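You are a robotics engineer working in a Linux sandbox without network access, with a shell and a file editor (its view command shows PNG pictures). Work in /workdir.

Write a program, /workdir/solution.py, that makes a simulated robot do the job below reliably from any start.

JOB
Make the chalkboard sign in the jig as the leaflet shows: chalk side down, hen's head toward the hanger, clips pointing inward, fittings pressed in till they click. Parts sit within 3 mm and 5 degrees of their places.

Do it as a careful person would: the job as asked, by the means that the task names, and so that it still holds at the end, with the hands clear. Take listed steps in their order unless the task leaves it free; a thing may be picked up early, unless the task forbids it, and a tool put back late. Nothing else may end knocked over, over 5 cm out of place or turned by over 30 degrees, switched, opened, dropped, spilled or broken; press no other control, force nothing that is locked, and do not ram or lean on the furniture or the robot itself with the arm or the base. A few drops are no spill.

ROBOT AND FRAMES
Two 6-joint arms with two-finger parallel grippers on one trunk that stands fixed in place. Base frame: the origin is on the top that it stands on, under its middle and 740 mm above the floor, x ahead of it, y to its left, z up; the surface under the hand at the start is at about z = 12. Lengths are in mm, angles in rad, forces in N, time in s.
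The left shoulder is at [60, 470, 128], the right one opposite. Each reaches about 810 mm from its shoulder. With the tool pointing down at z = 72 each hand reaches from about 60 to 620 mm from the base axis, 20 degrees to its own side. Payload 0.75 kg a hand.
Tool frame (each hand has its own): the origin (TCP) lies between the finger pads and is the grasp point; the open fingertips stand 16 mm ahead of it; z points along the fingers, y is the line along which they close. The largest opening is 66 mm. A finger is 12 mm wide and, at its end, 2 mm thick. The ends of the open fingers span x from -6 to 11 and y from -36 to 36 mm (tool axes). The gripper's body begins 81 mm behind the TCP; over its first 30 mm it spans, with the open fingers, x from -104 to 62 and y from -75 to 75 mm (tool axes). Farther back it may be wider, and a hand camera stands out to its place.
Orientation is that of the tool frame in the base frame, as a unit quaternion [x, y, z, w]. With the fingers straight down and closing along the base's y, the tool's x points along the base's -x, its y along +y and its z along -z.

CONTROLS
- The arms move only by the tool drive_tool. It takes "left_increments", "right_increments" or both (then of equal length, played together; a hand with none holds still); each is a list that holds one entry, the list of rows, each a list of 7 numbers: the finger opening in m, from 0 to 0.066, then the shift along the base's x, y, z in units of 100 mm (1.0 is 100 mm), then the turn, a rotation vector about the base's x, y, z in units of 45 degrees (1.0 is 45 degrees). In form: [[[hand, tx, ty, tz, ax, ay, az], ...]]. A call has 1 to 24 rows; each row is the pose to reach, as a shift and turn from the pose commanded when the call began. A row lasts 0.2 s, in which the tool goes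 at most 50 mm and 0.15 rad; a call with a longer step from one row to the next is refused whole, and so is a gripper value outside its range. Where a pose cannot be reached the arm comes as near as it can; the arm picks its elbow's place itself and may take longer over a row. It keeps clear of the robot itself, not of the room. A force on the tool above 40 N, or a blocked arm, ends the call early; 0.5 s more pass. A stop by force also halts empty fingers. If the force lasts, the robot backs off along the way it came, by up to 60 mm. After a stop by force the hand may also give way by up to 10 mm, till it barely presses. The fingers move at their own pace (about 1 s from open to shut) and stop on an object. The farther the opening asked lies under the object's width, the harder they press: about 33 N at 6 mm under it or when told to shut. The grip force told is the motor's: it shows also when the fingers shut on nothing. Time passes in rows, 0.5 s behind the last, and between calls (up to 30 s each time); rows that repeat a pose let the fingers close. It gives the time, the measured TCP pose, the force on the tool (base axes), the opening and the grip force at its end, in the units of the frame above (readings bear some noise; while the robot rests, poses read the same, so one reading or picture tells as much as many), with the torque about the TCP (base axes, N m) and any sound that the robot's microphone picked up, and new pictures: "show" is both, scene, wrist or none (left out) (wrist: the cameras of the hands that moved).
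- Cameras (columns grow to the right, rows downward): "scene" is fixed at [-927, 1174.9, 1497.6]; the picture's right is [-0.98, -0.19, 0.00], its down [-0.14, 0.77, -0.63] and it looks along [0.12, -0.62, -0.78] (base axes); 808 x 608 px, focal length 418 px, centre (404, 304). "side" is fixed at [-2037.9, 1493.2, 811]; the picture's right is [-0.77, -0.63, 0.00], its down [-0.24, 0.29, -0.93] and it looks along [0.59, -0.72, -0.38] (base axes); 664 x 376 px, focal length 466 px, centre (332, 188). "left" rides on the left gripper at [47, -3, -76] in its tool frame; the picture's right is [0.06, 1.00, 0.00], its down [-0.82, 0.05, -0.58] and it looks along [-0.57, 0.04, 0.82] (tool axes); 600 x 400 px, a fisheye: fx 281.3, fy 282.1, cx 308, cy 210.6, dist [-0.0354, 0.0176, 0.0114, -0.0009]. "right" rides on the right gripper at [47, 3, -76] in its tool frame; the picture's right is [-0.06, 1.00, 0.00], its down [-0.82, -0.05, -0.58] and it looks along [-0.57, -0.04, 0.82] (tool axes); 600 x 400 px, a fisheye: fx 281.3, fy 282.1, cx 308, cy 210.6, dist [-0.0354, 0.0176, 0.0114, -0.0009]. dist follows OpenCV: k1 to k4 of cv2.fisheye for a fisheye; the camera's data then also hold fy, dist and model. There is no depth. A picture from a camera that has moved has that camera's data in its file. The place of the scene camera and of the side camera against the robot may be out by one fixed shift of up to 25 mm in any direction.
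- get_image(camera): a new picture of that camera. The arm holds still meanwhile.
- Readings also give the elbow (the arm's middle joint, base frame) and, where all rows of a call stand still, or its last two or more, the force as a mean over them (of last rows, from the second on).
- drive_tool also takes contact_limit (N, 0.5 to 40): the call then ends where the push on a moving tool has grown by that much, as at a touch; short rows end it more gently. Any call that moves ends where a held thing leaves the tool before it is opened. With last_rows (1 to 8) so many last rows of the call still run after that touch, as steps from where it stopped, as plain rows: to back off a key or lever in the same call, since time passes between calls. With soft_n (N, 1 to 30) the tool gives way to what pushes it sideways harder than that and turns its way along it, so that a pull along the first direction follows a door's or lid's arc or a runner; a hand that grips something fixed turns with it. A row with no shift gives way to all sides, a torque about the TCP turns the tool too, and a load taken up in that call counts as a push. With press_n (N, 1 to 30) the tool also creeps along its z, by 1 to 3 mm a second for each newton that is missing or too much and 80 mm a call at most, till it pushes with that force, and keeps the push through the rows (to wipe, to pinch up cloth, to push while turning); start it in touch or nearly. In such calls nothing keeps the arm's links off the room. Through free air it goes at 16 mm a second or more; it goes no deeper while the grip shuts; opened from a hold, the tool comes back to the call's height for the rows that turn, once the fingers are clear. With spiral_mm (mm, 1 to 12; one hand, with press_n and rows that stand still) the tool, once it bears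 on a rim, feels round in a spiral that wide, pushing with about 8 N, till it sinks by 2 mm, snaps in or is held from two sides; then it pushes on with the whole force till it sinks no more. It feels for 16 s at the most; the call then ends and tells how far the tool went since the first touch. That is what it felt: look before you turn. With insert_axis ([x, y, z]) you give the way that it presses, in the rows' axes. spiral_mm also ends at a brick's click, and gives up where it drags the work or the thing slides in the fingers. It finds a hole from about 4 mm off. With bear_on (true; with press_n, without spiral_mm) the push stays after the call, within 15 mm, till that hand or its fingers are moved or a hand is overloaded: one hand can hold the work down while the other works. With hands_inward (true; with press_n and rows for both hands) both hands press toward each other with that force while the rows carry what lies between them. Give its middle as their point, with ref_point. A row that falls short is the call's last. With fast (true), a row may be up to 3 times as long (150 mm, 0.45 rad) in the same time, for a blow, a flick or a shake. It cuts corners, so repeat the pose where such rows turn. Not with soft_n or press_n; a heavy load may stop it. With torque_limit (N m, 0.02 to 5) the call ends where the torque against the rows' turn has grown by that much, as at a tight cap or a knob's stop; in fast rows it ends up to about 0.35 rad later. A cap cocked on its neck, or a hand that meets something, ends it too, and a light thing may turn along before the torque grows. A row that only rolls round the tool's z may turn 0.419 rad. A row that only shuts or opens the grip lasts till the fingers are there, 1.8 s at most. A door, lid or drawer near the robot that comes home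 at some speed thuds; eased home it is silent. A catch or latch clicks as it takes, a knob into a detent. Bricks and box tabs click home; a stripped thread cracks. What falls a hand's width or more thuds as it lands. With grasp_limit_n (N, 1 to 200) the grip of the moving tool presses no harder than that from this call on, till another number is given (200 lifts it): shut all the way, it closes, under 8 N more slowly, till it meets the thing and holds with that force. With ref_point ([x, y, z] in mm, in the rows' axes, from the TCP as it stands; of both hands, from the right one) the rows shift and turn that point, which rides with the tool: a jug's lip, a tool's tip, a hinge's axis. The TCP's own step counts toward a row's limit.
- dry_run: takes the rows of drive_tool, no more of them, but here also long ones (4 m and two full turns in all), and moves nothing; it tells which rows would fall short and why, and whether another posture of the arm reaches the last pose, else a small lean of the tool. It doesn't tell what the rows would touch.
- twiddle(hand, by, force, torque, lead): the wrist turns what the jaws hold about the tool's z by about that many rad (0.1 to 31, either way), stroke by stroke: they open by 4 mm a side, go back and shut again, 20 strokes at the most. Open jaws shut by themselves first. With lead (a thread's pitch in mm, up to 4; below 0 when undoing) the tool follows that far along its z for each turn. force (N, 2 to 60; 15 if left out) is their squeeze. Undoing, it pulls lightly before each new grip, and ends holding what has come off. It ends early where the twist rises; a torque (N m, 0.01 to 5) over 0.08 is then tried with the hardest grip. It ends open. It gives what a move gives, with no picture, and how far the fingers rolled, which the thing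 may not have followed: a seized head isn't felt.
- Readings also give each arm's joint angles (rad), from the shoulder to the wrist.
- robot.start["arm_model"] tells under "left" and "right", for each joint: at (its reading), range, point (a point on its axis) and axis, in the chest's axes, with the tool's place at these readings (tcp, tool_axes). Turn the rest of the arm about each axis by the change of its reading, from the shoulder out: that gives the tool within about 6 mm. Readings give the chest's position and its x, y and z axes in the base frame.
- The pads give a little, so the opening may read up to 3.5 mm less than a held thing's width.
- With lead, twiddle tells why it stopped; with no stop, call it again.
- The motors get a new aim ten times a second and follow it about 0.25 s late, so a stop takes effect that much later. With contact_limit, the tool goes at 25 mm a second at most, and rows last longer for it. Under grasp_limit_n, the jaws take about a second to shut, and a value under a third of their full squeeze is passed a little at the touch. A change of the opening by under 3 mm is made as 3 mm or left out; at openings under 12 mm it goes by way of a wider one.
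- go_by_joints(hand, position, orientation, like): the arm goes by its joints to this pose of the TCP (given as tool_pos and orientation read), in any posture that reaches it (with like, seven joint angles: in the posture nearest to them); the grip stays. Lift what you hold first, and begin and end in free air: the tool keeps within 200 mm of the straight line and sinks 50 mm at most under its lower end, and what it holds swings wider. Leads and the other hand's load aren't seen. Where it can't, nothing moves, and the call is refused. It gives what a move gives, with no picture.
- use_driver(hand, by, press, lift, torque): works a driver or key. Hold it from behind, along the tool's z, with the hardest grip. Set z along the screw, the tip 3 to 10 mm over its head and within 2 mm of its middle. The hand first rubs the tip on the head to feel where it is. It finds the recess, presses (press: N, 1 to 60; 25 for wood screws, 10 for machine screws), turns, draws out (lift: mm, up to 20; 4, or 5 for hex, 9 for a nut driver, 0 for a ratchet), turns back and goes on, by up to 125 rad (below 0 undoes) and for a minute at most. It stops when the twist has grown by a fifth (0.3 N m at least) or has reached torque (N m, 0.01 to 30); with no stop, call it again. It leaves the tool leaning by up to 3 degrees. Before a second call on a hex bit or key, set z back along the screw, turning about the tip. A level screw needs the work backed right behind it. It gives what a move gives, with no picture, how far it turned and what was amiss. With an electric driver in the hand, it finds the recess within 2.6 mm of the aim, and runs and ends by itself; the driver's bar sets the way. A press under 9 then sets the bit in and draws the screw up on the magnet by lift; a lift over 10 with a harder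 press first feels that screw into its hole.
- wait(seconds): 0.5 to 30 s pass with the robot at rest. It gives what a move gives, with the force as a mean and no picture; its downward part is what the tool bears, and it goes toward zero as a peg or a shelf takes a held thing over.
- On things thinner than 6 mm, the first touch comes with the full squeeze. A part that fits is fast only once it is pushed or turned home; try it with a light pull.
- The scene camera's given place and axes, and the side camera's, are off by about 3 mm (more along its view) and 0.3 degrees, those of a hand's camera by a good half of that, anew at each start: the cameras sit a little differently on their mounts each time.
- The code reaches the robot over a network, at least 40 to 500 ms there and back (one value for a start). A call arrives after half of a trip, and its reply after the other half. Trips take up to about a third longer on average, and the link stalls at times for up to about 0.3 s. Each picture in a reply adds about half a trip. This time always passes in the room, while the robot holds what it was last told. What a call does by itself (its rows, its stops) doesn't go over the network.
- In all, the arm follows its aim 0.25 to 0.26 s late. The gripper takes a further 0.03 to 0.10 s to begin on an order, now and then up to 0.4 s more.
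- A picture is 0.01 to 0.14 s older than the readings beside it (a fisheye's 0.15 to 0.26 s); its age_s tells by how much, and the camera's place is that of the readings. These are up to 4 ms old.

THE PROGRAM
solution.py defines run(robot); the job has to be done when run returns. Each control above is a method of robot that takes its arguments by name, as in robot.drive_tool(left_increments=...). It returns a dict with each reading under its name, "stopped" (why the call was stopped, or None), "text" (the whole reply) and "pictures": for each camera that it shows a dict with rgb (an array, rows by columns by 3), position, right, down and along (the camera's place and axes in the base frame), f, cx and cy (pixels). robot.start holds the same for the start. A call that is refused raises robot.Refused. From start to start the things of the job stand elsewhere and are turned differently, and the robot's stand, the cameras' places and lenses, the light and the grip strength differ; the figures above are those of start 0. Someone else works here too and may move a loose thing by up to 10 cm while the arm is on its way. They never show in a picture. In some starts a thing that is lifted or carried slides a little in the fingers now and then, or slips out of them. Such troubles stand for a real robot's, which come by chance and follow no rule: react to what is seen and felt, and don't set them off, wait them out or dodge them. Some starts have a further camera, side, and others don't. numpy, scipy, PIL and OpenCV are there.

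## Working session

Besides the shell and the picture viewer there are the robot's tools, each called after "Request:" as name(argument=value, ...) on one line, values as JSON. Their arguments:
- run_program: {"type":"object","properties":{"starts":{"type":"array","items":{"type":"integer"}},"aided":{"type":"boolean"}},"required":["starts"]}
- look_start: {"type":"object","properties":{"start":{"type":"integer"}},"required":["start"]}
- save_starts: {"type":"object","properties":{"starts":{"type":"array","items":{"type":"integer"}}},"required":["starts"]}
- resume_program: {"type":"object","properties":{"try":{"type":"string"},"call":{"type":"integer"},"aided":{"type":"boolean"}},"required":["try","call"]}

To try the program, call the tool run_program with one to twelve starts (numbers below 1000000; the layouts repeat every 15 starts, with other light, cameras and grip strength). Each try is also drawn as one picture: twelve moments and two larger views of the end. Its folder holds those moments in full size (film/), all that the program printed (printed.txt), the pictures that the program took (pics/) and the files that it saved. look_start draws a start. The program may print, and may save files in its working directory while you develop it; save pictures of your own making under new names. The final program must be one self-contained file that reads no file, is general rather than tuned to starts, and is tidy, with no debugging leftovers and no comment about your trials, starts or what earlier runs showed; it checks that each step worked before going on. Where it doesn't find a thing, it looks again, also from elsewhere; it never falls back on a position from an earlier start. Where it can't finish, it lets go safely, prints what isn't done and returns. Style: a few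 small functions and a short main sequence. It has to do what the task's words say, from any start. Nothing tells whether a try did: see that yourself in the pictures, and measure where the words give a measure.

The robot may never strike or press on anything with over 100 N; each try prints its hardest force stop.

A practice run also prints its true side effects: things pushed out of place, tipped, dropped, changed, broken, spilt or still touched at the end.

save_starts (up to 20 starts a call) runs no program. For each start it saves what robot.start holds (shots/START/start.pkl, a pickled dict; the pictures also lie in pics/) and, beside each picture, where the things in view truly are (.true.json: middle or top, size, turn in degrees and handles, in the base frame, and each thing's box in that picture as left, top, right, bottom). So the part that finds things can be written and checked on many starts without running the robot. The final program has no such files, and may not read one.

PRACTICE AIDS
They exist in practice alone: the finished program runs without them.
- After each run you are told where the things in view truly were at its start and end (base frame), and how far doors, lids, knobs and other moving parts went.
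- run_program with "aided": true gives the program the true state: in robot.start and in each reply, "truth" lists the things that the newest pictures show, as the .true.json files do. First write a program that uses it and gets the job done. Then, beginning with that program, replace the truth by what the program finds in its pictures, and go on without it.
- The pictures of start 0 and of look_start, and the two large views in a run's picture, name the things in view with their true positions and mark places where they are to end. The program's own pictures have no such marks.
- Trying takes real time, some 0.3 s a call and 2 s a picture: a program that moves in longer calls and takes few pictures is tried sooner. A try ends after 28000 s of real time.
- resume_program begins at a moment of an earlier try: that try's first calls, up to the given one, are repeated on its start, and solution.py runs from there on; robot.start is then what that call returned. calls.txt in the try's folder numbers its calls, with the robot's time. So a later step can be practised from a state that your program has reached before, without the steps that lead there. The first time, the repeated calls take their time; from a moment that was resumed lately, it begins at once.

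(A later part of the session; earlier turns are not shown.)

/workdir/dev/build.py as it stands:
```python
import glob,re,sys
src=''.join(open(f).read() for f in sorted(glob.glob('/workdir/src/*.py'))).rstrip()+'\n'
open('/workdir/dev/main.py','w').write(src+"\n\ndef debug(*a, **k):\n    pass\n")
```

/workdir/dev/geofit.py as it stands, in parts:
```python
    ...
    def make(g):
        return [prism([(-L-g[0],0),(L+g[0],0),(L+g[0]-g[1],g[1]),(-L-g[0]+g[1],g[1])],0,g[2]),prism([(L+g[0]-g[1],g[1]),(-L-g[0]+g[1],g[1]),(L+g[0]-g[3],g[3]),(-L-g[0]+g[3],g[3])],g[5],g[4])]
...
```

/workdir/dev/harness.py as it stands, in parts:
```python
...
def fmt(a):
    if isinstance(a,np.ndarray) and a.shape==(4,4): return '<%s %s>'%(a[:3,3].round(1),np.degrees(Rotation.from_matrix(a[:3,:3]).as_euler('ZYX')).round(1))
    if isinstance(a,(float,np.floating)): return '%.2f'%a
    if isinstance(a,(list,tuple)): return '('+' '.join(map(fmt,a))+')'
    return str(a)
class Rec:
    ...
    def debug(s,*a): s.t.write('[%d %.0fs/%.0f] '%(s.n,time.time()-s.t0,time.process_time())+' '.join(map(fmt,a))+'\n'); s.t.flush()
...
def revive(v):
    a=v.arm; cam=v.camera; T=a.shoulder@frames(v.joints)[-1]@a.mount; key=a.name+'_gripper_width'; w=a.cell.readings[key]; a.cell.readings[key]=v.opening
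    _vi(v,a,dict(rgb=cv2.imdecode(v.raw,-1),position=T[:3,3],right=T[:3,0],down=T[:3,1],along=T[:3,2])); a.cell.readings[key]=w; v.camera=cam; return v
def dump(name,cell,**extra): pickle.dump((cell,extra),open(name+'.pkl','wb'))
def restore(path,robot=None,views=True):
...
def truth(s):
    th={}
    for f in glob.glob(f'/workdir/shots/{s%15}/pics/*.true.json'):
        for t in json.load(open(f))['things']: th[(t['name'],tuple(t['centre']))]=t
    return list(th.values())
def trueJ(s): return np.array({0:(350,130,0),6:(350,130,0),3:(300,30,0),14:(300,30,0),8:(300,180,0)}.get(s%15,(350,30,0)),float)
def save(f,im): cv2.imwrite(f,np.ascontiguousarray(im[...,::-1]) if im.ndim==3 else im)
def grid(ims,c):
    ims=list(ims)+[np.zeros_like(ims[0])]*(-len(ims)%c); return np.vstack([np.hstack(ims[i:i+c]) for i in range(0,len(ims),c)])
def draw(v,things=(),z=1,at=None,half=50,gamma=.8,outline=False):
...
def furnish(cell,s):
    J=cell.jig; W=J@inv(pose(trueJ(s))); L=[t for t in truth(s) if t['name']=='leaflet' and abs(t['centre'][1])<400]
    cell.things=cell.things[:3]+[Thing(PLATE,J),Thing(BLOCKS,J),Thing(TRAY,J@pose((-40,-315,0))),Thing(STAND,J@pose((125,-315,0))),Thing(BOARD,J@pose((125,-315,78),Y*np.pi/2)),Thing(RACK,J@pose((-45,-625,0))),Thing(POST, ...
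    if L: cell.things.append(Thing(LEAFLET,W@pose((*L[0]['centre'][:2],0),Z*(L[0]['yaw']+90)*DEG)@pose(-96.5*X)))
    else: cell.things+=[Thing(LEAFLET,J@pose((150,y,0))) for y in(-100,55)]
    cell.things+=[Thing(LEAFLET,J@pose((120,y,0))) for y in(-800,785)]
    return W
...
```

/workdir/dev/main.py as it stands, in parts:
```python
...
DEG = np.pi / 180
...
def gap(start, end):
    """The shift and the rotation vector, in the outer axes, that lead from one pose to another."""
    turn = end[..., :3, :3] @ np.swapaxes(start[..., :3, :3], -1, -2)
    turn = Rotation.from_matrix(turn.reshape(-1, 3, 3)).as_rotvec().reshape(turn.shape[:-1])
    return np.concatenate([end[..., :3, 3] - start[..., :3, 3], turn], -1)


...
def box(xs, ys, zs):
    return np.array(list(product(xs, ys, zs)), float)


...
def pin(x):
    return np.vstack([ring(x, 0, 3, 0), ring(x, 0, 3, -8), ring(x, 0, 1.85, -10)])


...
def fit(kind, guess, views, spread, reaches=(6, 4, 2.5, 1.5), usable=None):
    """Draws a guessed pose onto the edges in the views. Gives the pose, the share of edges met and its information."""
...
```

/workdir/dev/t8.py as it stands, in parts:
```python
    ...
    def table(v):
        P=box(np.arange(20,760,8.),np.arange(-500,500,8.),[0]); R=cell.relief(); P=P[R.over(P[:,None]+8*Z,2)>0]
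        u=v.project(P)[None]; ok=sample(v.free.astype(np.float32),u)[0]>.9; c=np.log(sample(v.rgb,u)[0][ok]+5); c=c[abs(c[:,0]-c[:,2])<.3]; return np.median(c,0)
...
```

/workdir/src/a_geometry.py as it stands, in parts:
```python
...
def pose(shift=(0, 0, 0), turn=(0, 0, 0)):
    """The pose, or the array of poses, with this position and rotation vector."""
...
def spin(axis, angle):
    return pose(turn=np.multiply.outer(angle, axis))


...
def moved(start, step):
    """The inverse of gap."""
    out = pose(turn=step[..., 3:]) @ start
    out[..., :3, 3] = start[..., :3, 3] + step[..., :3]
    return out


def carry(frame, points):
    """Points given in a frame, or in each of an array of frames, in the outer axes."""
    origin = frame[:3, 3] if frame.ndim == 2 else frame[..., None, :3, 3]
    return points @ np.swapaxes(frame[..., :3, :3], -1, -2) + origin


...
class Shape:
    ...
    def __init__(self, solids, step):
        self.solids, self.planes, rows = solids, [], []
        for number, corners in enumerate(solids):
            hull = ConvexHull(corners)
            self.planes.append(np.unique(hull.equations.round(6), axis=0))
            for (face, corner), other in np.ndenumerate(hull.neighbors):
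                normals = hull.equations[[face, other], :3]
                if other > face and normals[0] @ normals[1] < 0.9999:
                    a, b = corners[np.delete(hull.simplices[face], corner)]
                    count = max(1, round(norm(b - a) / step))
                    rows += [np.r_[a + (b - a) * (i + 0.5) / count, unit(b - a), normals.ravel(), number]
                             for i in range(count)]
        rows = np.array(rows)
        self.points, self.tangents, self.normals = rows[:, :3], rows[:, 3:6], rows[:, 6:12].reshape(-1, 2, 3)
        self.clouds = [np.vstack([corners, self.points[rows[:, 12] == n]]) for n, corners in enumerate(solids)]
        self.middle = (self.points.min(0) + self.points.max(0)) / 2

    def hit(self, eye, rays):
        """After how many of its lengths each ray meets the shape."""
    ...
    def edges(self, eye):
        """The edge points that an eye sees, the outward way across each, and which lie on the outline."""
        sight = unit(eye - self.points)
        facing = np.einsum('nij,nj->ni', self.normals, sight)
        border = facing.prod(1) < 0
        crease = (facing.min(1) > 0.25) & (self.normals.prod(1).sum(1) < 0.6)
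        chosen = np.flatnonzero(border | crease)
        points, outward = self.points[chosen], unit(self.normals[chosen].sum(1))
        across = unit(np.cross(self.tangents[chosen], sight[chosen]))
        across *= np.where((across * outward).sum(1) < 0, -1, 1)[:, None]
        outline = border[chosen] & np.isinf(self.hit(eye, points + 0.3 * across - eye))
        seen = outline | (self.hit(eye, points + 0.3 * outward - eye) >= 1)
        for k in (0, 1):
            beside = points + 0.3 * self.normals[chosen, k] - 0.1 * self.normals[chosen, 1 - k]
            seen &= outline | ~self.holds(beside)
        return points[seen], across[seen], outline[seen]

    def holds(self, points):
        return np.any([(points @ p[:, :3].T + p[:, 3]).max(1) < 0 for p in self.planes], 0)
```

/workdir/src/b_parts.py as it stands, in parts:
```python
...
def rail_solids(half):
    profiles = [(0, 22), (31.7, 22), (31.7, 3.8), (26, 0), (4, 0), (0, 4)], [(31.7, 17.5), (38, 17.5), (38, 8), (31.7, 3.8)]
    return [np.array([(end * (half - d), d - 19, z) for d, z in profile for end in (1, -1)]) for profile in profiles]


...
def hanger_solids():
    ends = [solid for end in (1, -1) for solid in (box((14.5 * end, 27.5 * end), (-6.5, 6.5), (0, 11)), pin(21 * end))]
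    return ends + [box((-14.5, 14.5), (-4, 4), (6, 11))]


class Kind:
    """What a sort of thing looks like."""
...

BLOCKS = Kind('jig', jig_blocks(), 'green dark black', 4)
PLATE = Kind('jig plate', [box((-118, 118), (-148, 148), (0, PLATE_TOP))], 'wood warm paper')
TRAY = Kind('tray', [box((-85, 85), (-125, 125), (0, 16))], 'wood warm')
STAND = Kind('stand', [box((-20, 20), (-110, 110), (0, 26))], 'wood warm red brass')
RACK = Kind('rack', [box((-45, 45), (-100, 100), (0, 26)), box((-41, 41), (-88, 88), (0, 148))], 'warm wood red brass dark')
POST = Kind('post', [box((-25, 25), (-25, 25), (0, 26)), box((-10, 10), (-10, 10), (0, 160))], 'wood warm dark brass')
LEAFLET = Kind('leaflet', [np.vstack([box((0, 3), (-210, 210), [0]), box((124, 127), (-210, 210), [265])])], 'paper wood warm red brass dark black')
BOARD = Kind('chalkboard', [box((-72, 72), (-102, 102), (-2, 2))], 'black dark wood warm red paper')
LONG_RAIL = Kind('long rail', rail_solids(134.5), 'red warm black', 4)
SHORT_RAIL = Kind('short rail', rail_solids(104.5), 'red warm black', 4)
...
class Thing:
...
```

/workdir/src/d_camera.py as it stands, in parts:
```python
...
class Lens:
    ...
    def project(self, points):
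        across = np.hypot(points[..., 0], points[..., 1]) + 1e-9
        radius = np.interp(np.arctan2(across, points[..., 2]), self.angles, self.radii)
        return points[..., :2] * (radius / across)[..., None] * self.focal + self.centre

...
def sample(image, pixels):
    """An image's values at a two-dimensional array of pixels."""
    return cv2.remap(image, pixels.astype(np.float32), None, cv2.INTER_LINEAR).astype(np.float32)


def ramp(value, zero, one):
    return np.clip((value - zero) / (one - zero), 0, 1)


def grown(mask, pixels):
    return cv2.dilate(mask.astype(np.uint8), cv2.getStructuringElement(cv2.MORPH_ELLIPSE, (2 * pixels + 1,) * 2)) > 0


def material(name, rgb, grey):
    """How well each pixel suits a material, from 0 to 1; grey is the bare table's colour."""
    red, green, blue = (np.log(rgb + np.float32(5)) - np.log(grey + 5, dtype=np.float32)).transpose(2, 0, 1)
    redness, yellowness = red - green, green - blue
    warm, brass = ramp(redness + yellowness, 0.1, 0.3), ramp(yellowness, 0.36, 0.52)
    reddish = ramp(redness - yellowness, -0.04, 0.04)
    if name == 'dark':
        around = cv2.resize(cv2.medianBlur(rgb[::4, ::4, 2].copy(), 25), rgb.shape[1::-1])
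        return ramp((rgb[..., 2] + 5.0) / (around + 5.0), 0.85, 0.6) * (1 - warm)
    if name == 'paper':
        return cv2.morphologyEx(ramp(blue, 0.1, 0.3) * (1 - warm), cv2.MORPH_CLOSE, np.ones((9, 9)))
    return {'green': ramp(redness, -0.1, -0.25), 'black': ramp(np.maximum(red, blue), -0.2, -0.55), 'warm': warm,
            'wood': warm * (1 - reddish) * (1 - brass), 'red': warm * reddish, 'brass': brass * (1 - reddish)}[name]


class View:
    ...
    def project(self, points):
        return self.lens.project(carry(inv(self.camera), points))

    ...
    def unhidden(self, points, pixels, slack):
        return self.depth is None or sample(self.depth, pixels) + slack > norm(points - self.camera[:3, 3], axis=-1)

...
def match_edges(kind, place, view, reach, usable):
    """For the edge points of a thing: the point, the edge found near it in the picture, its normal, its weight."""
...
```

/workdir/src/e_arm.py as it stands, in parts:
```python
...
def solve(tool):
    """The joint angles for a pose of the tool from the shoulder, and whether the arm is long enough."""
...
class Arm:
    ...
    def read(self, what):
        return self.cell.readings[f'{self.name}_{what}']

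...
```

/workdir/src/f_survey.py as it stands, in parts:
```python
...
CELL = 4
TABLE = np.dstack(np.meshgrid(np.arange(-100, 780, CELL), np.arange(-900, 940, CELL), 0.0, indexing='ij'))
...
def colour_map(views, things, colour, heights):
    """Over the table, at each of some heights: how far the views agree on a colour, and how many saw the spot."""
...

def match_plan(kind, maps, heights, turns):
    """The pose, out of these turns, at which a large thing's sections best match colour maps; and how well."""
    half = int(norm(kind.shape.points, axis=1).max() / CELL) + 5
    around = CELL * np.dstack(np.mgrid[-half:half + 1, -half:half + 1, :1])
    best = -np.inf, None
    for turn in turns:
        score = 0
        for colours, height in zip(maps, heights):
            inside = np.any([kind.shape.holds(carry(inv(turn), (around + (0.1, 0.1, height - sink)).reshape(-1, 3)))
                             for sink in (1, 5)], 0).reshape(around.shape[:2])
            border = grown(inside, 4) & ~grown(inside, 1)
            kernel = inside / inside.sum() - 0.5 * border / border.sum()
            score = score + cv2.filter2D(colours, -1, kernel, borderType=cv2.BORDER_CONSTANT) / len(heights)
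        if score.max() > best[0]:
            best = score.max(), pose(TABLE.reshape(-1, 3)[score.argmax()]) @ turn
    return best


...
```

View /workdir/v/a.png

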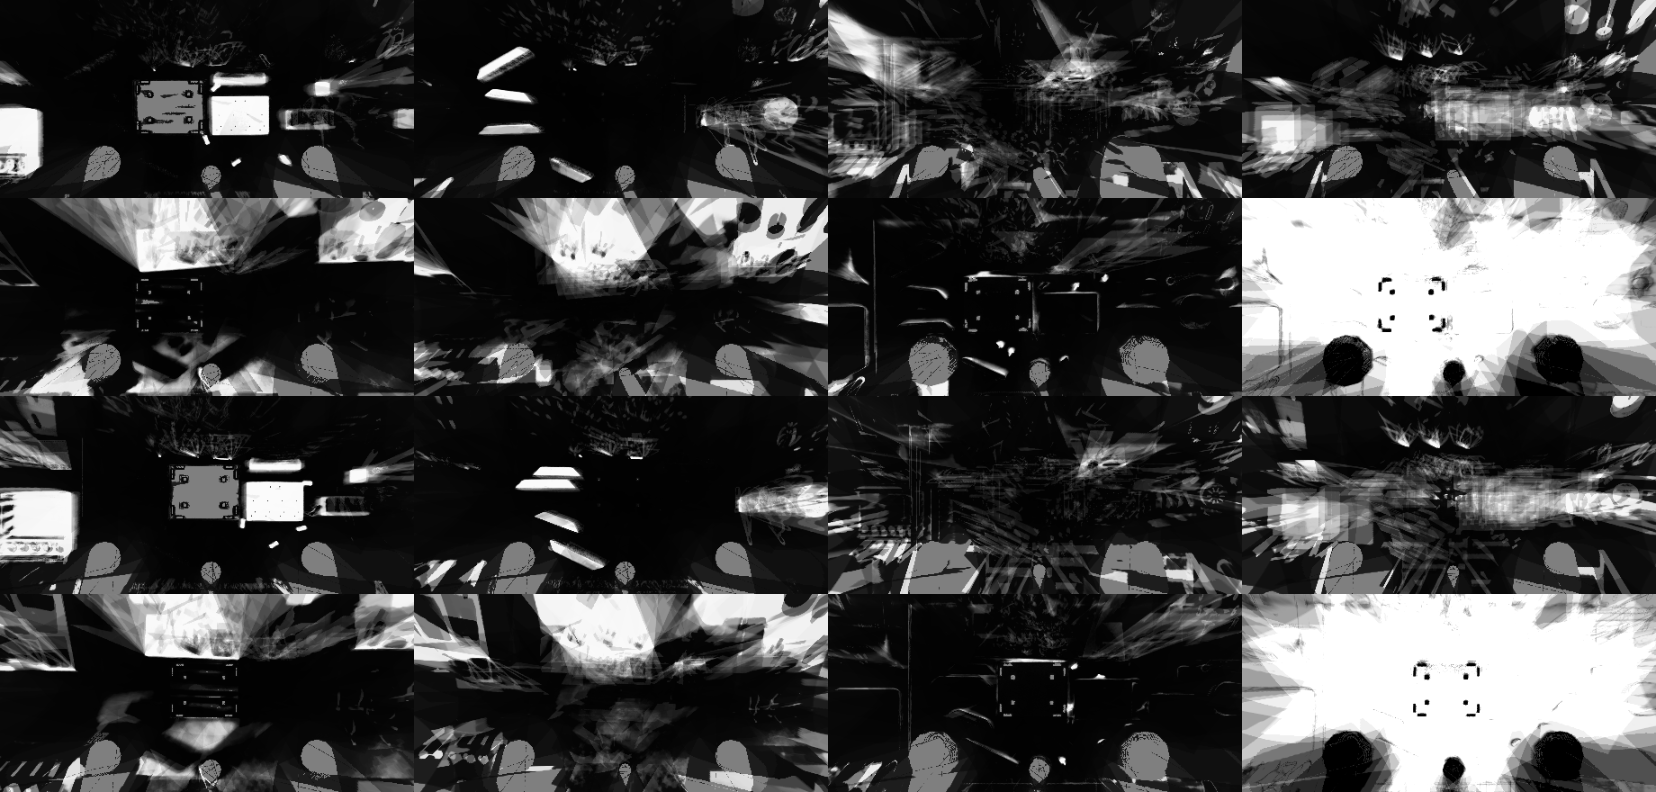

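```bash
cd /workdir && rm -f v/a.png && python3 - <<'E'
p='src/f_survey.py'; s=open(p).read()
s=s[:s.index("def match_plan")]+'''def match_plan(kind, maps, heights, turns, zone):
    """How well, and at which pose within a zone, a large thing's sections best match the colour maps."""
    half = int(norm(kind.shape.points, axis=1).max() / CELL) + 5
    around = CELL * np.dstack(np.mgrid[-half:half + 1, -half:half + 1, :1])
    best = -np.inf, None
    for turn in turns:
        score = np.where(zone, 0.0, -9.0)
        for colours, height in zip(maps, heights):
            section = carry(inv(turn), around.reshape(-1, 3) + (0.1, 0.1, height))
            inside = kind.shape.holds(section).reshape(around.shape[:2])
            border = grown(inside, 4) & ~grown(inside, 1)
            kernel = inside / inside.sum() - 0.5 * border / border.sum()
            score += cv2.filter2D(colours, -1, kernel, borderType=cv2.BORDER_CONSTANT) / len(heights)
        if score.max() > best[0]:
            best = score.max(), pose(TABLE.reshape(-1, 3)[score.argmax()]) @ turn
    return best


def within(point, radius):
    return norm(TABLE[..., :2] - point[:2], axis=2) < radius


def find_large(cell, kind, heights, zone, count=1, swing=12, views=None):
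    """Finds up to count large things of a kind that stand level in a zone of the table."""
    views, found = views or cell.views, []
    turns = pose(-cell.jig[:3, 3]) @ cell.jig @ spin(Z, np.arange(-swing, swing + 1, 4) * DEG)
    for _ in range(count):
        score, guess = match_plan(kind, colour_map(views, cell.things, kind.colour, heights)[0], heights, turns, zone)
        if score < 0.3:
            debug('none', kind.name, score)
            break
        place, share, _ = fit(kind, guess, views, (10, 10, 1e-3, 1e-5, 1e-5, 0.1), (8, 5, 3))
        debug('large', kind.name, score, share, gap(guess, place)[[0, 1, 5]], inv(cell.jig) @ place)
        found.append(Thing(kind, place))
        cell.things.append(found[-1])
    return found


def find_bench(cell):
    """Finds what stands round the jig."""
    cell.things += [Thing(PLATE, cell.jig), Thing(BLOCKS, cell.jig)]
    jig = cell.jig[:3, 3]
    for tray in find_large(cell, TRAY, [15], within(jig, 480)):
        for stand in find_large(cell, STAND, [15], within(tray.middle, 300)):
            cell.things.append(Thing(BOARD, stand.place @ pose(78 * Z, 90 * DEG * Y)))
        for rack in find_large(cell, RACK, [15, 70], within(tray.middle, 450)):
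            find_large(cell, POST, [15, 70], within(rack.middle, 250), swing=0)
    find_large(cell, LEAFLET, [1], TABLE[..., 0] > jig[0], count=3)


'''
open(p,'w').write(s)
p='src/b_parts.py'; s=open(p).read()
s=s.replace("box((124, 127), (-210, 210), [265])])]","box((124, 127), (-210, 210), [265])]),\n                           box((3, 193), (-210, 210), (0, 2))]")
open(p,'w').write(s)
E
python3 dev/build.py; cat > dev/t7.py <<'E'
from harness import *
ims=[]
def run(s):
    out=[]; M.debug=lambda *a:out.append('%s %.2f/%.2f %s'%(a[1][:5],a[2],a[3],np.r_[a[5][:2,3],np.degrees(np.arctan2(a[5][1,0],a[5][0,0]))].round().astype(int).tolist()) if a[0]=='large' else 'NONE %s %.2f'%a[1:3])
    t=time.time(); cell,_=restore(f'runs/008_start{s}/b.pkl'); cell.things=cell.things[:3]; find_bench(cell)
    z=TABLE[...,0]>-50
    find_large(cell,LONG_RAIL,[15],z,2,180); find_large(cell,SHORT_RAIL,[15],z,2,180)
    print(s,round(time.time()-t),' | '.join(out).replace(', ',','),flush=True); dump(f'runs/008_start{s}/d',cell)
    return [cv2.resize(draw(cell.views[k],cell.things),None,fx=.9,fy=.9,interpolation=cv2.INTER_AREA)[::-1,::-1] for k in(0,7,11,12,19,20)]
from multiprocessing import Pool
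R=Pool(2).map(run,(1,2,3,4,5,6,7,8,9,11,12,14),1)
save('v/a.png',grid(R[0],3))
E
python3 dev/t7.py
```

```text
1 30 tray 1.39/0.87 [-40,-314,0] | stand 1.04/0.61 [125,-315,0] | rack 0.86/0.33 [-55,-619,0] | post 0.92/0.34 [77,-676,-2] | leafl 0.43/0.30 [191,70,0] | leafl 0.34/0.18 [221,-896,-13] | NONE leaflet 0.15 | long  1.37/0.69 [-178,221,88] | long  1.36/0.77 [51,331,-92] | short 1.30/0.78 [-92,293,-102] | short 1.26/0.80 [130,267,94]
2 30 tray 1.35/0.76 [-40,-314,0] | stand 1.03/0.48 [125,-314,0] | rack 0.82/0.27 [-53,-619,0] | post 0.91/0.33 [78,-676,0] | leafl 0.62/0.35 [173,71,2] | leafl 0.34/0.40 [191,-887,0] | NONE leaflet 0.18 | long  1.29/0.66 [-6,311,-80] | long  1.14/0.64 [-101,337,-88] | short 1.27/0.73 [243,330,3] | short 0.84/0.56 [-272,186,138]
3 28 tray 1.35/0.83 [-40,-314,0] | stand 0.92/0.68 [124,-315,0] | rack 0.82/0.24 [-55,-619,-1] | post 0.94/0.27 [72,-677,1] | leafl 0.50/0.35 [173,9,3] | NONE leaflet 0.17 | long  1.37/0.74 [31,348,-89] | long  1.13/0.70 [-253,204,57] | short 1.30/0.69 [-63,370,86] | short 1.27/0.73 [206,310,12]
4 28 tray 1.40/0.80 [-40,-315,0] | stand 0.99/0.48 [125,-315,0] | rack 0.77/0.24 [-55,-619,-1] | post 0.94/0.28 [74,-684,4] | leafl 0.58/0.45 [171,12,1] | NONE leaflet 0.27 | long  1.34/0.71 [49,349,-90] | long  1.20/0.75 [-74,350,103] | short 1.14/0.78 [178,356,-67] | short 0.86/0.59 [-272,197,133]
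5 30 tray 1.41/0.76 [-40,-315,0] | stand 0.99/0.47 [125,-314,0] | rack 0.80/0.21 [-52,-620,0] | post 0.94/0.27 [76,-677,5] | leafl 0.42/0.30 [183,49,-2] | leafl 0.32/0.42 [189,-889,0] | NONE leaflet 0.16 | long  1.36/0.70 [37,325,-94] | long  1.07/0.70 [-223,238,-137] | short 1.20/0.73 [158,347,-81] | short 1.19/0.66 [-44,279,-91]
6 31 tray 1.28/0.78 [-40,-315,0] | stand 0.90/0.33 [102,-315,0] | rack 0.74/0.20 [-52,-620,1] | post 0.92/0.25 [74,-678,1] | leafl 0.69/0.43 [153,64,3] | leafl 0.30/0.17 [219,-891,10] | NONE leaflet 0.20 | long  1.33/0.65 [40,309,-88] | long  1.06/0.53 [-54,335,-82] | short 0.95/0.63 [220,363,123] | short 0.82/0.45 [-135,389,-96]
7 29 tray 1.34/0.79 [-40,-314,0] | stand 1.04/0.63 [125,-314,0] | rack 0.85/0.25 [-54,-618,0] | post 0.93/0.24 [75,-685,3] | leafl 0.51/0.27 [192,69,0] | leafl 0.37/0.21 [223,-895,-11] | NONE leaflet 0.16 | long  1.37/0.74 [-5,341,-85] | long  1.28/0.62 [-230,3,-88] | short 1.35/0.71 [-102,287,80] | short 1.23/0.76 [105,350,-64]
8 32 tray 1.37/0.76 [-40,-314,0] | stand 0.94/0.57 [125,-314,0] | rack 0.82/0.15 [-55,-604,1] | post 0.94/0.27 [77,-677,2] | leafl 0.74/0.37 [168,-67,4] | leafl 0.68/0.42 [190,-879,0] | NONE leaflet 0.24 | long  1.22/0.65 [211,367,-60] | long  1.07/0.45 [63,366,-97] | short 0.91/0.36 [-97,345,92] | short 0.68/0.52 [-293,69,66]
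9 26 tray 1.35/0.79 [-40,-315,0] | stand 1.06/0.24 [118,-314,5] | rack 0.78/0.17 [-56,-602,-2] | post 0.94/0.29 [75,-683,4] | leafl 0.65/0.50 [149,55,-2] | NONE leaflet 0.22 | long  1.26/0.66 [37,325,-90] | long  1.03/0.41 [94,268,-91] | short 1.11/0.68 [-127,270,-110] | short 0.96/0.59 [-277,218,64]
11 27 tray 1.36/0.81 [-40,-314,0] | stand 1.03/0.47 [125,-314,0] | rack 0.79/0.28 [-54,-617,0] | post 0.93/0.24 [75,-682,6] | leafl 0.58/0.34 [165,-88,1] | leafl 0.35/0.19 [224,-896,-11] | NONE leaflet 0.19 | long  1.37/0.72 [42,308,-89] | long  1.25/0.76 [-70,368,-110] | short 1.32/0.69 [209,287,-128] | short 0.94/0.59 [-241,211,95]
12 25 tray 1.37/0.69 [-40,-315,0] | stand 0.96/0.40 [125,-314,0] | rack 0.78/0.19 [-54,-615,-1] | post 0.93/0.25 [77,-679,3] | leafl 0.60/0.47 [190,0,0] | NONE leaflet 0.25 | long  1.38/0.62 [35,327,-91] | long  1.05/0.38 [225,309,-142] | short 1.00/0.47 [-231,233,-92] | short 0.93/0.60 [-136,276,-84]
14 26 tray 1.36/0.77 [-40,-315,0] | stand 0.96/0.23 [114,-315,7] | rack 0.81/0.19 [-56,-617,-1] | post 0.95/0.29 [78,-678,-1] | leafl 0.67/0.50 [189,0,0] | leafl 0.38/0.45 [189,-881,0] | leafl 0.37/0.32 [395,-601,0] | long  1.32/0.68 [8,340,80] | long  0.96/0.62 [-99,334,-90] | short 1.03/0.65 [189,351,132] | short 0.92/0.58 [-226,186,67]
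```

View /workdir/v/a.png

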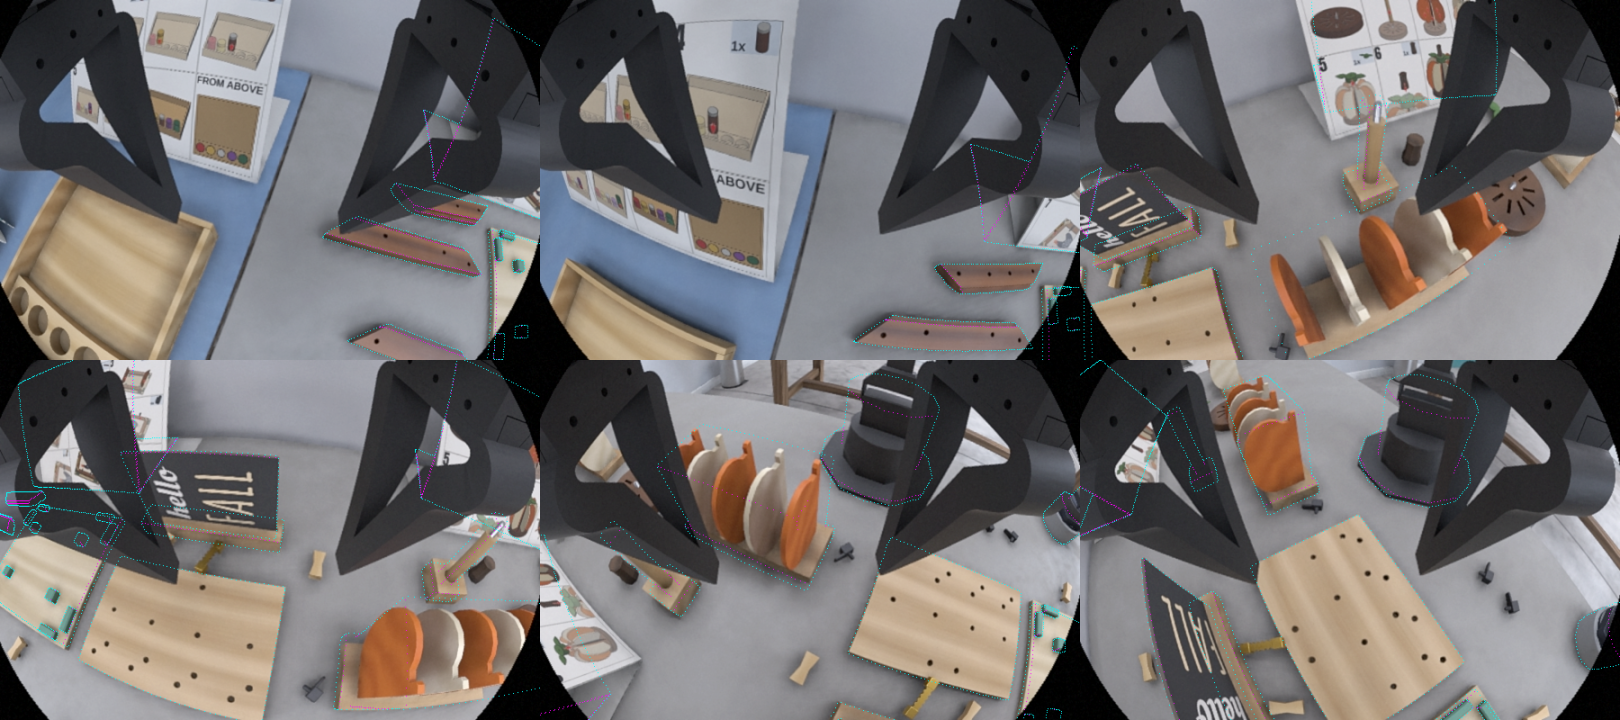

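```bash
cd /workdir && rm -f v/a.png && cat > dev/geo.py <<'E'
from harness import *
def geo(make,g0,sg,colour,step,items,reaches=(6,4,3,2,2,1.5)):
    """items: [place, views, spread]; Gauss-Newton on shape parameters by point correspondence"""
    g=np.array(g0,float); g0=g.copy(); sg=np.array(sg,float)
    for reach in reaches:
        K=Kind('k',make(g),colour,step); V0=np.vstack(make(g)); dV=[(np.vstack(make(g+e*1e-3))-V0)/1e-3 for e in np.eye(len(g))]
        # barycentric: each sample between two vertices of its solid
        W=np.zeros((len(K.shape.points),len(V0))); o=0; idx={}
        for S,C in zip(K.shape.solids,K.shape.clouds):
            for p in C[len(S):]:
                d=norm(S-p,axis=1); E=d[:,None]+d-norm(S[:,None]-S,axis=2); a,b=np.unravel_index(E.argmin(),E.shape); i=idx.setdefault(p.tobytes(),len(idx)); W[i]=0; W[i,o+a]=d[b]/(d[a]+d[b]); W[i,o+b]=d[a]/(d[a]+d[b])
            o+=len(S)
        A=np.diag(1/sg**2); b=A@(g-g0); sh=[]
        for it in items:
            it[0],s,_=fit(K,it[0],it[1],it[2],(reach,)); sh.append(s); R=[];J=[];Wt=[]
            for v in it[1]:
                P,F,N,m=match_edges(K,it[0],v,reach,v.free)
                if not len(P): continue
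                w=W[[idx[p.tobytes()] for p in P]]; f=lambda T,Q:((v.project(carry(T,Q))-F)*N).sum(1); r=f(it[0],P)
                J.append(np.array([(f(it[0],P+1e-3*w@d)-r)/1e-3 for d in dV]+[(f(moved(it[0],e*1e-4),P)-r)/1e-4 for e in np.eye(6)]).T); R.append(r); Wt.append(m/(1+(3*r/reach)**2))
            J=np.vstack(J); R=np.concatenate(R); Wt=np.concatenate(Wt); H=J.T@(J*Wt[:,None]); c=J.T@(Wt*R); n=len(g); Hi=inv(H[n:,n:]+np.diag(1/np.square(it[2])))
            A=A+H[:n,:n]-H[:n,n:]@Hi@H[n:,:n]; b=b+c[:n]-H[:n,n:]@Hi@c[n:]
        g-=np.linalg.solve(A,b)
    print(g,'sd',np.sqrt(np.diag(inv(A))),'share',np.mean(sh).round(2)); return Kind('k',make(g),colour,step)
LEVEL=(10,10,1e-3,1e-5,1e-5,.1); FREE=(5,5,5,.2,.2,.2)
if __name__=='__main__':
    racks=[];posts=[];hang=[];rails=[];jo=[]; ims=[]
    for s in(1,3,4,12):
        cell,ex=restore(f'runs/008_start{s}/c.pkl'); W=furnish(cell,s); J=cell.jig; V=[cell.views[k] for k in(11,12,13,17,18,19,20,21)]
        racks.append([J@pose((-60,-625,0)),V,LEVEL]); posts.append([J@pose((75,-680,0)),V,LEVEL])
        for t,U in ex['close']:
            T=W@pose(t['centre'],Z*t['yaw']*DEG); U=[revive(v) for v in U]
            if t['name']=='picture hanger' and t['tilt']==0: hang.append([T@pose(-Z),U,FREE])
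            if t['name']=='long rail': rails.append([T@pose(-11*Z),U+cell.views[:11],LEVEL])
    K=geo(lambda g:[box((-g[0],g[0]),(-g[1],g[1]),(0,g[2]))],[33,103,20],[5]*3,'wood',4,racks,(10,8,6,4,3,2,2)); print([fmt(inv(J)@racks[-1][0])]); ims+=[draw(racks[-1][1][k],[Thing(K,racks[-1][0])],1.3,racks[-1][0][:3,3],150) for k in(0,5)]
    K=geo(lambda g:[box((-g[0],g[0]),(-g[1],g[1]),(0,g[2]))],[22,22,24],[5]*3,'wood',2,posts,(10,8,6,4,3,2,2)); print([fmt(inv(J)@posts[-1][0])])
    K=geo(lambda g:[s for e in(1,-1) for s in(box((g[0]*e,g[1]*e),(-g[2],g[2]),(g[6],g[3])),pin(21*e))]+[box((-g[0],g[0]),(-g[4],g[4]),(g[5],g[7]))],[14.5,27.5,6.5,11,4,6,0,10.9],[1,1,1,.01,1,2,1,1],'brass',1,hang); ims+=[draw(v,[Thing(K,it[0])],3,it[0][:3,3],65) for it in hang[:2] for v in it[1][1:]]
    def rail(g):
        pr=[(0,g[1]),(g[2],g[1]),(g[2],g[6]*(g[2]-g[3])/(g[7]-g[3])),(g[3],0),(g[4],0),(0,g[8])],[(g[2],g[5]),(g[7],g[5]),(g[7],g[6]),(g[2],g[6]*(g[2]-g[3])/(g[7]-g[3]))]
        return [np.array([(e*(g[0]-d),d-19,z) for d,z in p for e in(1,-1)]) for p in pr]
    K=geo(rail,[134.5,22,31.7,26,4,17.5,8,38,4],[1]*9,'red',4,rails,(3,2,2,1.5,1.5)); ims+=[draw(it[1][0],[Thing(K,it[0])],3,carry(it[0],np.array([100,0,11])),65) for it in rails[:2]]
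    save('v/a.png',grid(ims,4))
E
python3 dev/geo.py
```

```text
[ 39.86 105.74  19.91] sd [0.07 0.21 0.26] share 0.43
['<[ -60.1 -625.9    0. ] [ 0.1 -0.  -0. ]>']
[28.04 21.95 35.43] sd [0.05 0.23 0.17] share 0.65
['<[  75.7 -674.9    0. ] [0.1 0.  0. ]>']
[14.46 26.8   5.87 11.    4.5   8.38  0.25 11.19] sd [0.08 0.06 0.04 0.01 0.07 0.25 0.24 0.16] share 0.53
[134.38  21.35  31.88  25.76   3.91  17.46   8.94  37.74   3.64] sd [0.09 0.09 0.07 0.92 0.93 0.14 0.37 0.06 0.13] share 0.77
```

View /workdir/v/a.png

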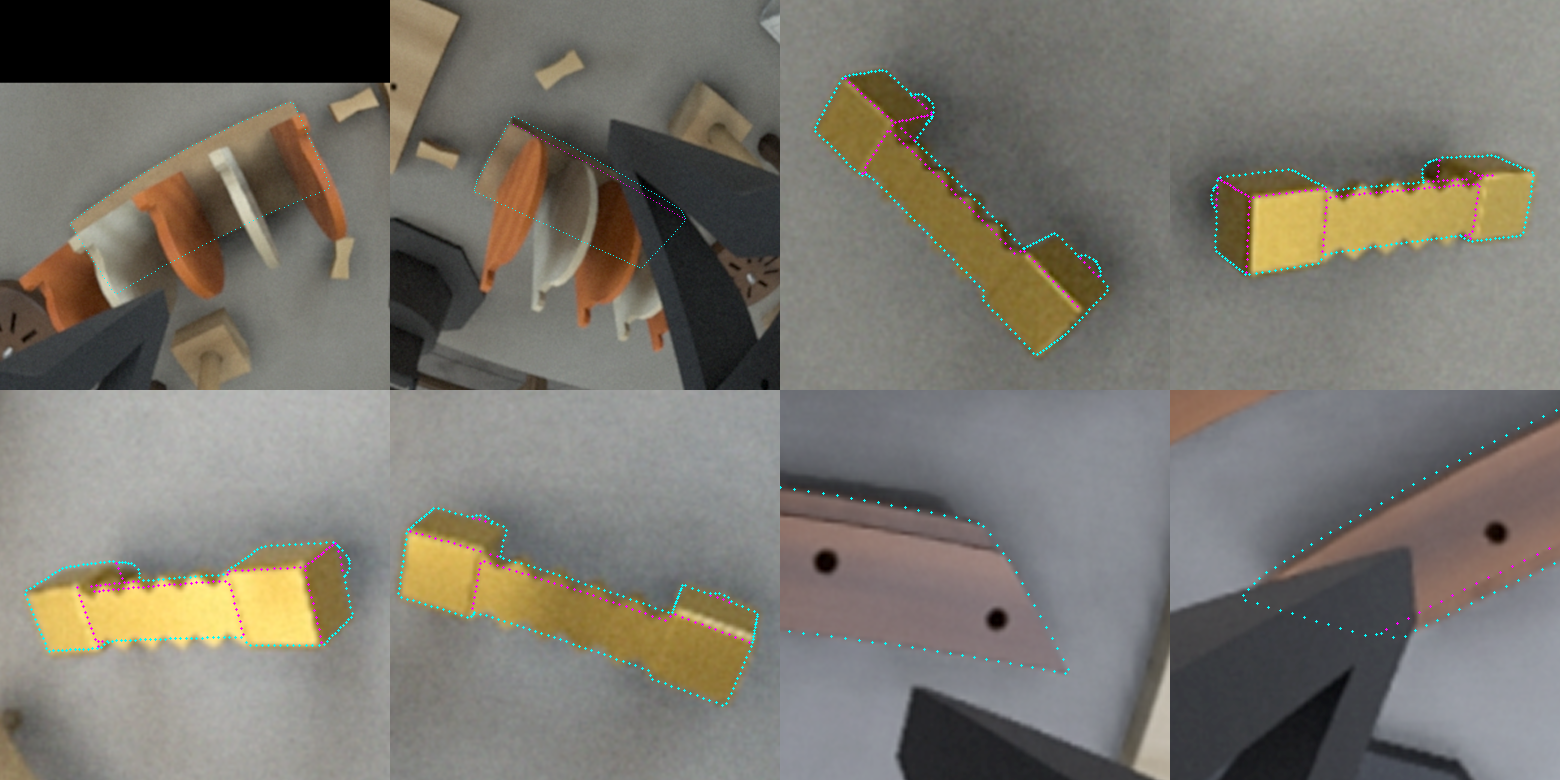

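```bash
cd /workdir && rm -f v/a.png && python3 - <<'E'
p='src/b_parts.py'; s=open(p).read()
s=s.replace("box((14.5 * end, 27.5 * end), (-6.5, 6.5), (0, 11))","box((14.5 * end, 26.9 * end), (-5.9, 5.9), (0, 11))").replace("box((-14.5, 14.5), (-4, 4), (6, 11))","box((-14.5, 14.5), (-4.5, 4.5), (8.4, 11))")
s=s.replace("[box((-45, 45), (-100, 100), (0, 26)), box((-41, 41), (-88, 88), (0, 148))]","[box((-40, 40), (-105, 105), (0, 20)), box((-28, 56), (-90, 90), (20, 148))]")
s=s.replace("(38, 17.5), (38, 8), (31.7, 3.8)]","(37.8, 17.5), (37.8, 8.5), (31.7, 4)]").replace("(31.7, 3.8), (26","(31.7, 4), (26")
s=s.replace("BOARD = Kind","""NEIGHBOURS = Kind('other work places', [box((-300, 450), (570, 900), (0, 70)), box((80, 450), (560, 900), (0, 270)),
                                        box((-150, 450), (-1100, -710), (0, 60)),
                                        box((180, 450), (-1100, -665), (0, 270))], ANY_COLOUR, 20)
BOARD = Kind""")
s=s.replace("BLOCKS = Kind","ANY_COLOUR = ' paper wood warm red brass dark black'\nBLOCKS = Kind").replace("'paper wood warm red brass dark black')","'paper' + ANY_COLOUR)").replace("'warm wood red brass dark')","'warm' + ANY_COLOUR)").replace("'wood warm dark brass')","'wood' + ANY_COLOUR)").replace("'black dark wood warm red paper'","'black' + ANY_COLOUR")
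open(p,'w').write(s)
p='src/a_geometry.py'; s=open(p).read()
s=s.replace('''        seen = outline | (self.hit(eye, points + 0.3 * outward - eye) >= 1)
        for k in (0, 1):
            beside = points + 0.3 * self.normals[chosen, k] - 0.1 * self.normals[chosen, 1 - k]
            seen &= outline | ~self.holds(beside)
''','''        seen = outline | (~self.seams[chosen] & (self.hit(eye, points + 0.3 * outward - eye) >= 1))
''')
s=s.replace('''        self.middle = (''','''        self.seams = np.any([self.holds(self.points + np.dot(mix, self.normals)) for mix in ((0.3, -0.1), (-0.1, 0.3))], 0)
        self.middle = (''')
open(p,'w').write(s)
p='src/d_camera.py'; s=open(p).read()
s=s.replace("'red': warm * reddish","'red': ramp(redness, 0.05, 0.13) * reddish").replace("ramp(blue, 0.1, 0.3) * (1 - warm), cv2.MORPH_CLOSE, np.ones((9, 9))","ramp(blue, -0.1, 0.4) * (1 - warm), cv2.MORPH_CLOSE, np.ones((5, 5))")
open(p,'w').write(s)
p='src/f_survey.py'; s=open(p).read()
s=s[:s.index("def find_large")]+'''def best_views(cell, kind, place, count=8):
    """The survey's pictures that show most of a thing."""
    points = carry(place, kind.shape.points)[None]

    def worth(view):
        pixels = view.project(points)
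        shown = sample(view.free.view(np.uint8), pixels) * view.unhidden(points, pixels, 5)
        return shown.mean() / norm(points.mean(1) - view.camera[:3, 3]) ** 0.5
    return sorted(cell.views, key=worth)[-count:]


LEVEL = 10, 10, 1e-3, 1e-5, 1e-5, 0.1


def find_large(cell, kind, heights, zone, swing=12, doubt=(0, 0, 0)):
    """Finds a large thing that stands level in a zone; its edges are tried along the way in which it is in doubt."""
    turns = pose(-cell.jig[:3, 3]) @ cell.jig @ spin(Z, np.arange(-swing, swing + 1, 4) * DEG)
    score, guess = match_plan(kind, colour_map(cell.views, cell.things, kind.colour, heights)[0], heights, turns, zone)
    if score < 0.2:
        debug('none', kind.name, score)
        return None
    views, count = best_views(cell, kind, guess), int(norm(doubt) / 10)
    place, share, _ = max((fit(kind, guess @ pose(np.multiply(doubt, step / max(count, 1))), views, LEVEL, (8, 5, 3))
                           for step in range(-count, count + 1)), key=lambda result: result[1])
    debug('large', kind.name, score, share, gap(guess, place)[[0, 1, 5]], inv(cell.jig) @ place)
    cell.things.append(Thing(kind, place))
    return cell.things[-1]


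def find_bench(cell):
    """Finds what stands round the jig."""
    cell.things += [Thing(kind, cell.jig) for kind in (PLATE, BLOCKS, NEIGHBOURS)]
    jig = cell.jig[:3, 3]
    tray = find_large(cell, TRAY, [15], within(jig, 600))
    stand = find_large(cell, STAND, [24], within(tray.middle, 300), doubt=30 * X)
    cell.things.append(Thing(BOARD, stand.place @ pose(78 * Z, 90 * DEG * Y)))
    rack = find_large(cell, RACK, [15, 70], within(tray.middle, 450), doubt=20 * Y)
    if rack:
        find_large(cell, POST, [15, 70], within(rack.middle, 250), swing=0)
    find_large(cell, LEAFLET, [1, 60], within(jig, 400) & (TABLE[..., 0] > jig[0]), doubt=100 * Y)


'''
open(p,'w').write(s)
E
python3 dev/build.py; python3 - <<'E'
s=open('/workdir/dev/t7.py').read()
s=s.replace("    find_large(cell,LONG_RAIL,[15],z,2,180); find_large(cell,SHORT_RAIL,[15],z,2,180)\n","    o=list(out[1:])\n    for k in(LONG_RAIL,LONG_RAIL,SHORT_RAIL,SHORT_RAIL): find_large(cell,k,[17],z,180)\n    out[:]=o+[' '.join(x[6:15] for x in out[-4:])]\n    L=[t for t in truth(s) if t['name']=='leaflet']\n    if L: out.append(str((pose(L[0]['centre']-trueJ(s),Z*(L[0]['yaw']+90)*DEG)@pose(-96.5*X))[:2,3].round()))\n")
s=s.replace("save('v/a.png',grid(R[0],3))","")
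open('/workdir/dev/t7.py','w').write(s)
E
python3 dev/t7.py
```

```text
1 38 stand 0.98/0.60 [125,-315,0] | rack 0.93/0.42 [-60,-625,0] | post 0.95/0.33 [77,-676,-1] | leafl 0.37/0.18 [241,21,0] | 1.34/0.71 1.32/0.77 1.34/0.87 1.22/0.81
2 40 stand 0.95/0.45 [126,-314,0] | rack 0.85/0.39 [-59,-625,0] | post 0.94/0.29 [78,-676,0] | leafl 0.52/0.63 [175,26,2] | 1.35/0.69 1.21/0.72 1.25/0.75 1.03/0.70 | [173.  26.]
3 37 stand 0.75/0.67 [125,-315,0] | rack 0.93/0.35 [-59,-624,0] | post 0.97/0.28 [75,-674,-4] | leafl 0.42/0.26 [196,15,0] | 1.36/0.76 1.12/0.72 1.29/0.70 1.21/0.70 | [170.   9.]
4 35 stand 0.91/0.48 [125,-315,0] | rack 0.77/0.35 [-60,-624,0] | post 0.96/0.30 [75,-675,7] | leafl 0.43/0.20 [232,140,3] | 1.30/0.79 1.30/0.79 1.13/0.79 0.98/0.64 | [168.  13.]
6 38 stand 0.87/0.44 [125,-315,0] | rack 0.80/0.34 [-60,-625,0] | post 0.95/0.28 [73,-678,1] | leafl 0.47/0.21 [219,0,12] | 1.29/0.68 1.07/0.42 0.99/0.57 0.79/0.55 | [153.  17.]
5 38 stand 0.89/0.49 [125,-314,0] | rack 0.80/0.35 [-60,-626,0] | post 0.97/0.26 [77,-677,2] | leafl 0.40/0.44 [182,0,-2] | 1.34/0.76 1.18/0.78 1.37/0.73 1.22/0.78
7 37 stand 0.95/0.63 [125,-314,0] | rack 0.93/0.39 [-59,-624,0] | post 0.96/0.28 [76,-675,3] | leafl 0.37/0.22 [250,24,-2] | 1.36/0.80 1.29/0.60 1.38/0.72 1.27/0.77 | [188.   0.]
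8 43 stand 0.83/0.55 [125,-314,0] | rack 0.87/0.34 [-59,-624,0] | post 1.00/0.30 [77,-676,0] | leafl 0.49/0.53 [169,-78,4] | 1.23/0.65 1.12/0.63 1.31/0.65 0.77/0.54
9 33 stand 0.95/0.63 [125,-314,0] | rack 0.81/0.30 [-59,-620,0] | post 0.95/0.28 [75,-676,4] | leafl 0.48/0.53 [149,55,-2] | 1.22/0.71 1.03/0.50 1.17/0.80 0.97/0.65 | [147.  54.]
11 33 stand 0.98/0.47 [125,-314,0] | rack 0.77/0.36 [-60,-625,0] | post 0.97/0.30 [77,-675,-1] | leafl 0.49/0.58 [166,-98,1] | 1.35/0.77 1.26/0.82 1.30/0.66 1.06/0.68 | [163. -99.]
12 32 stand 0.83/0.39 [125,-314,0] | rack 0.79/0.36 [-60,-625,0] | post 1.00/0.28 [78,-677,-1] | leafl 0.47/0.60 [190,0,0] | 1.34/0.73 1.15/0.67 1.25/0.69 1.07/0.66 | [188.   0.]
14 30 stand 0.86/0.62 [125,-315,0] | rack 0.89/0.29 [-61,-626,0] | post 0.97/0.28 [75,-676,3] | leafl 0.45/0.25 [201,-17,5] | 1.33/0.74 1.04/0.65 1.06/0.66 1.02/0.63 | [188.   0.]
```

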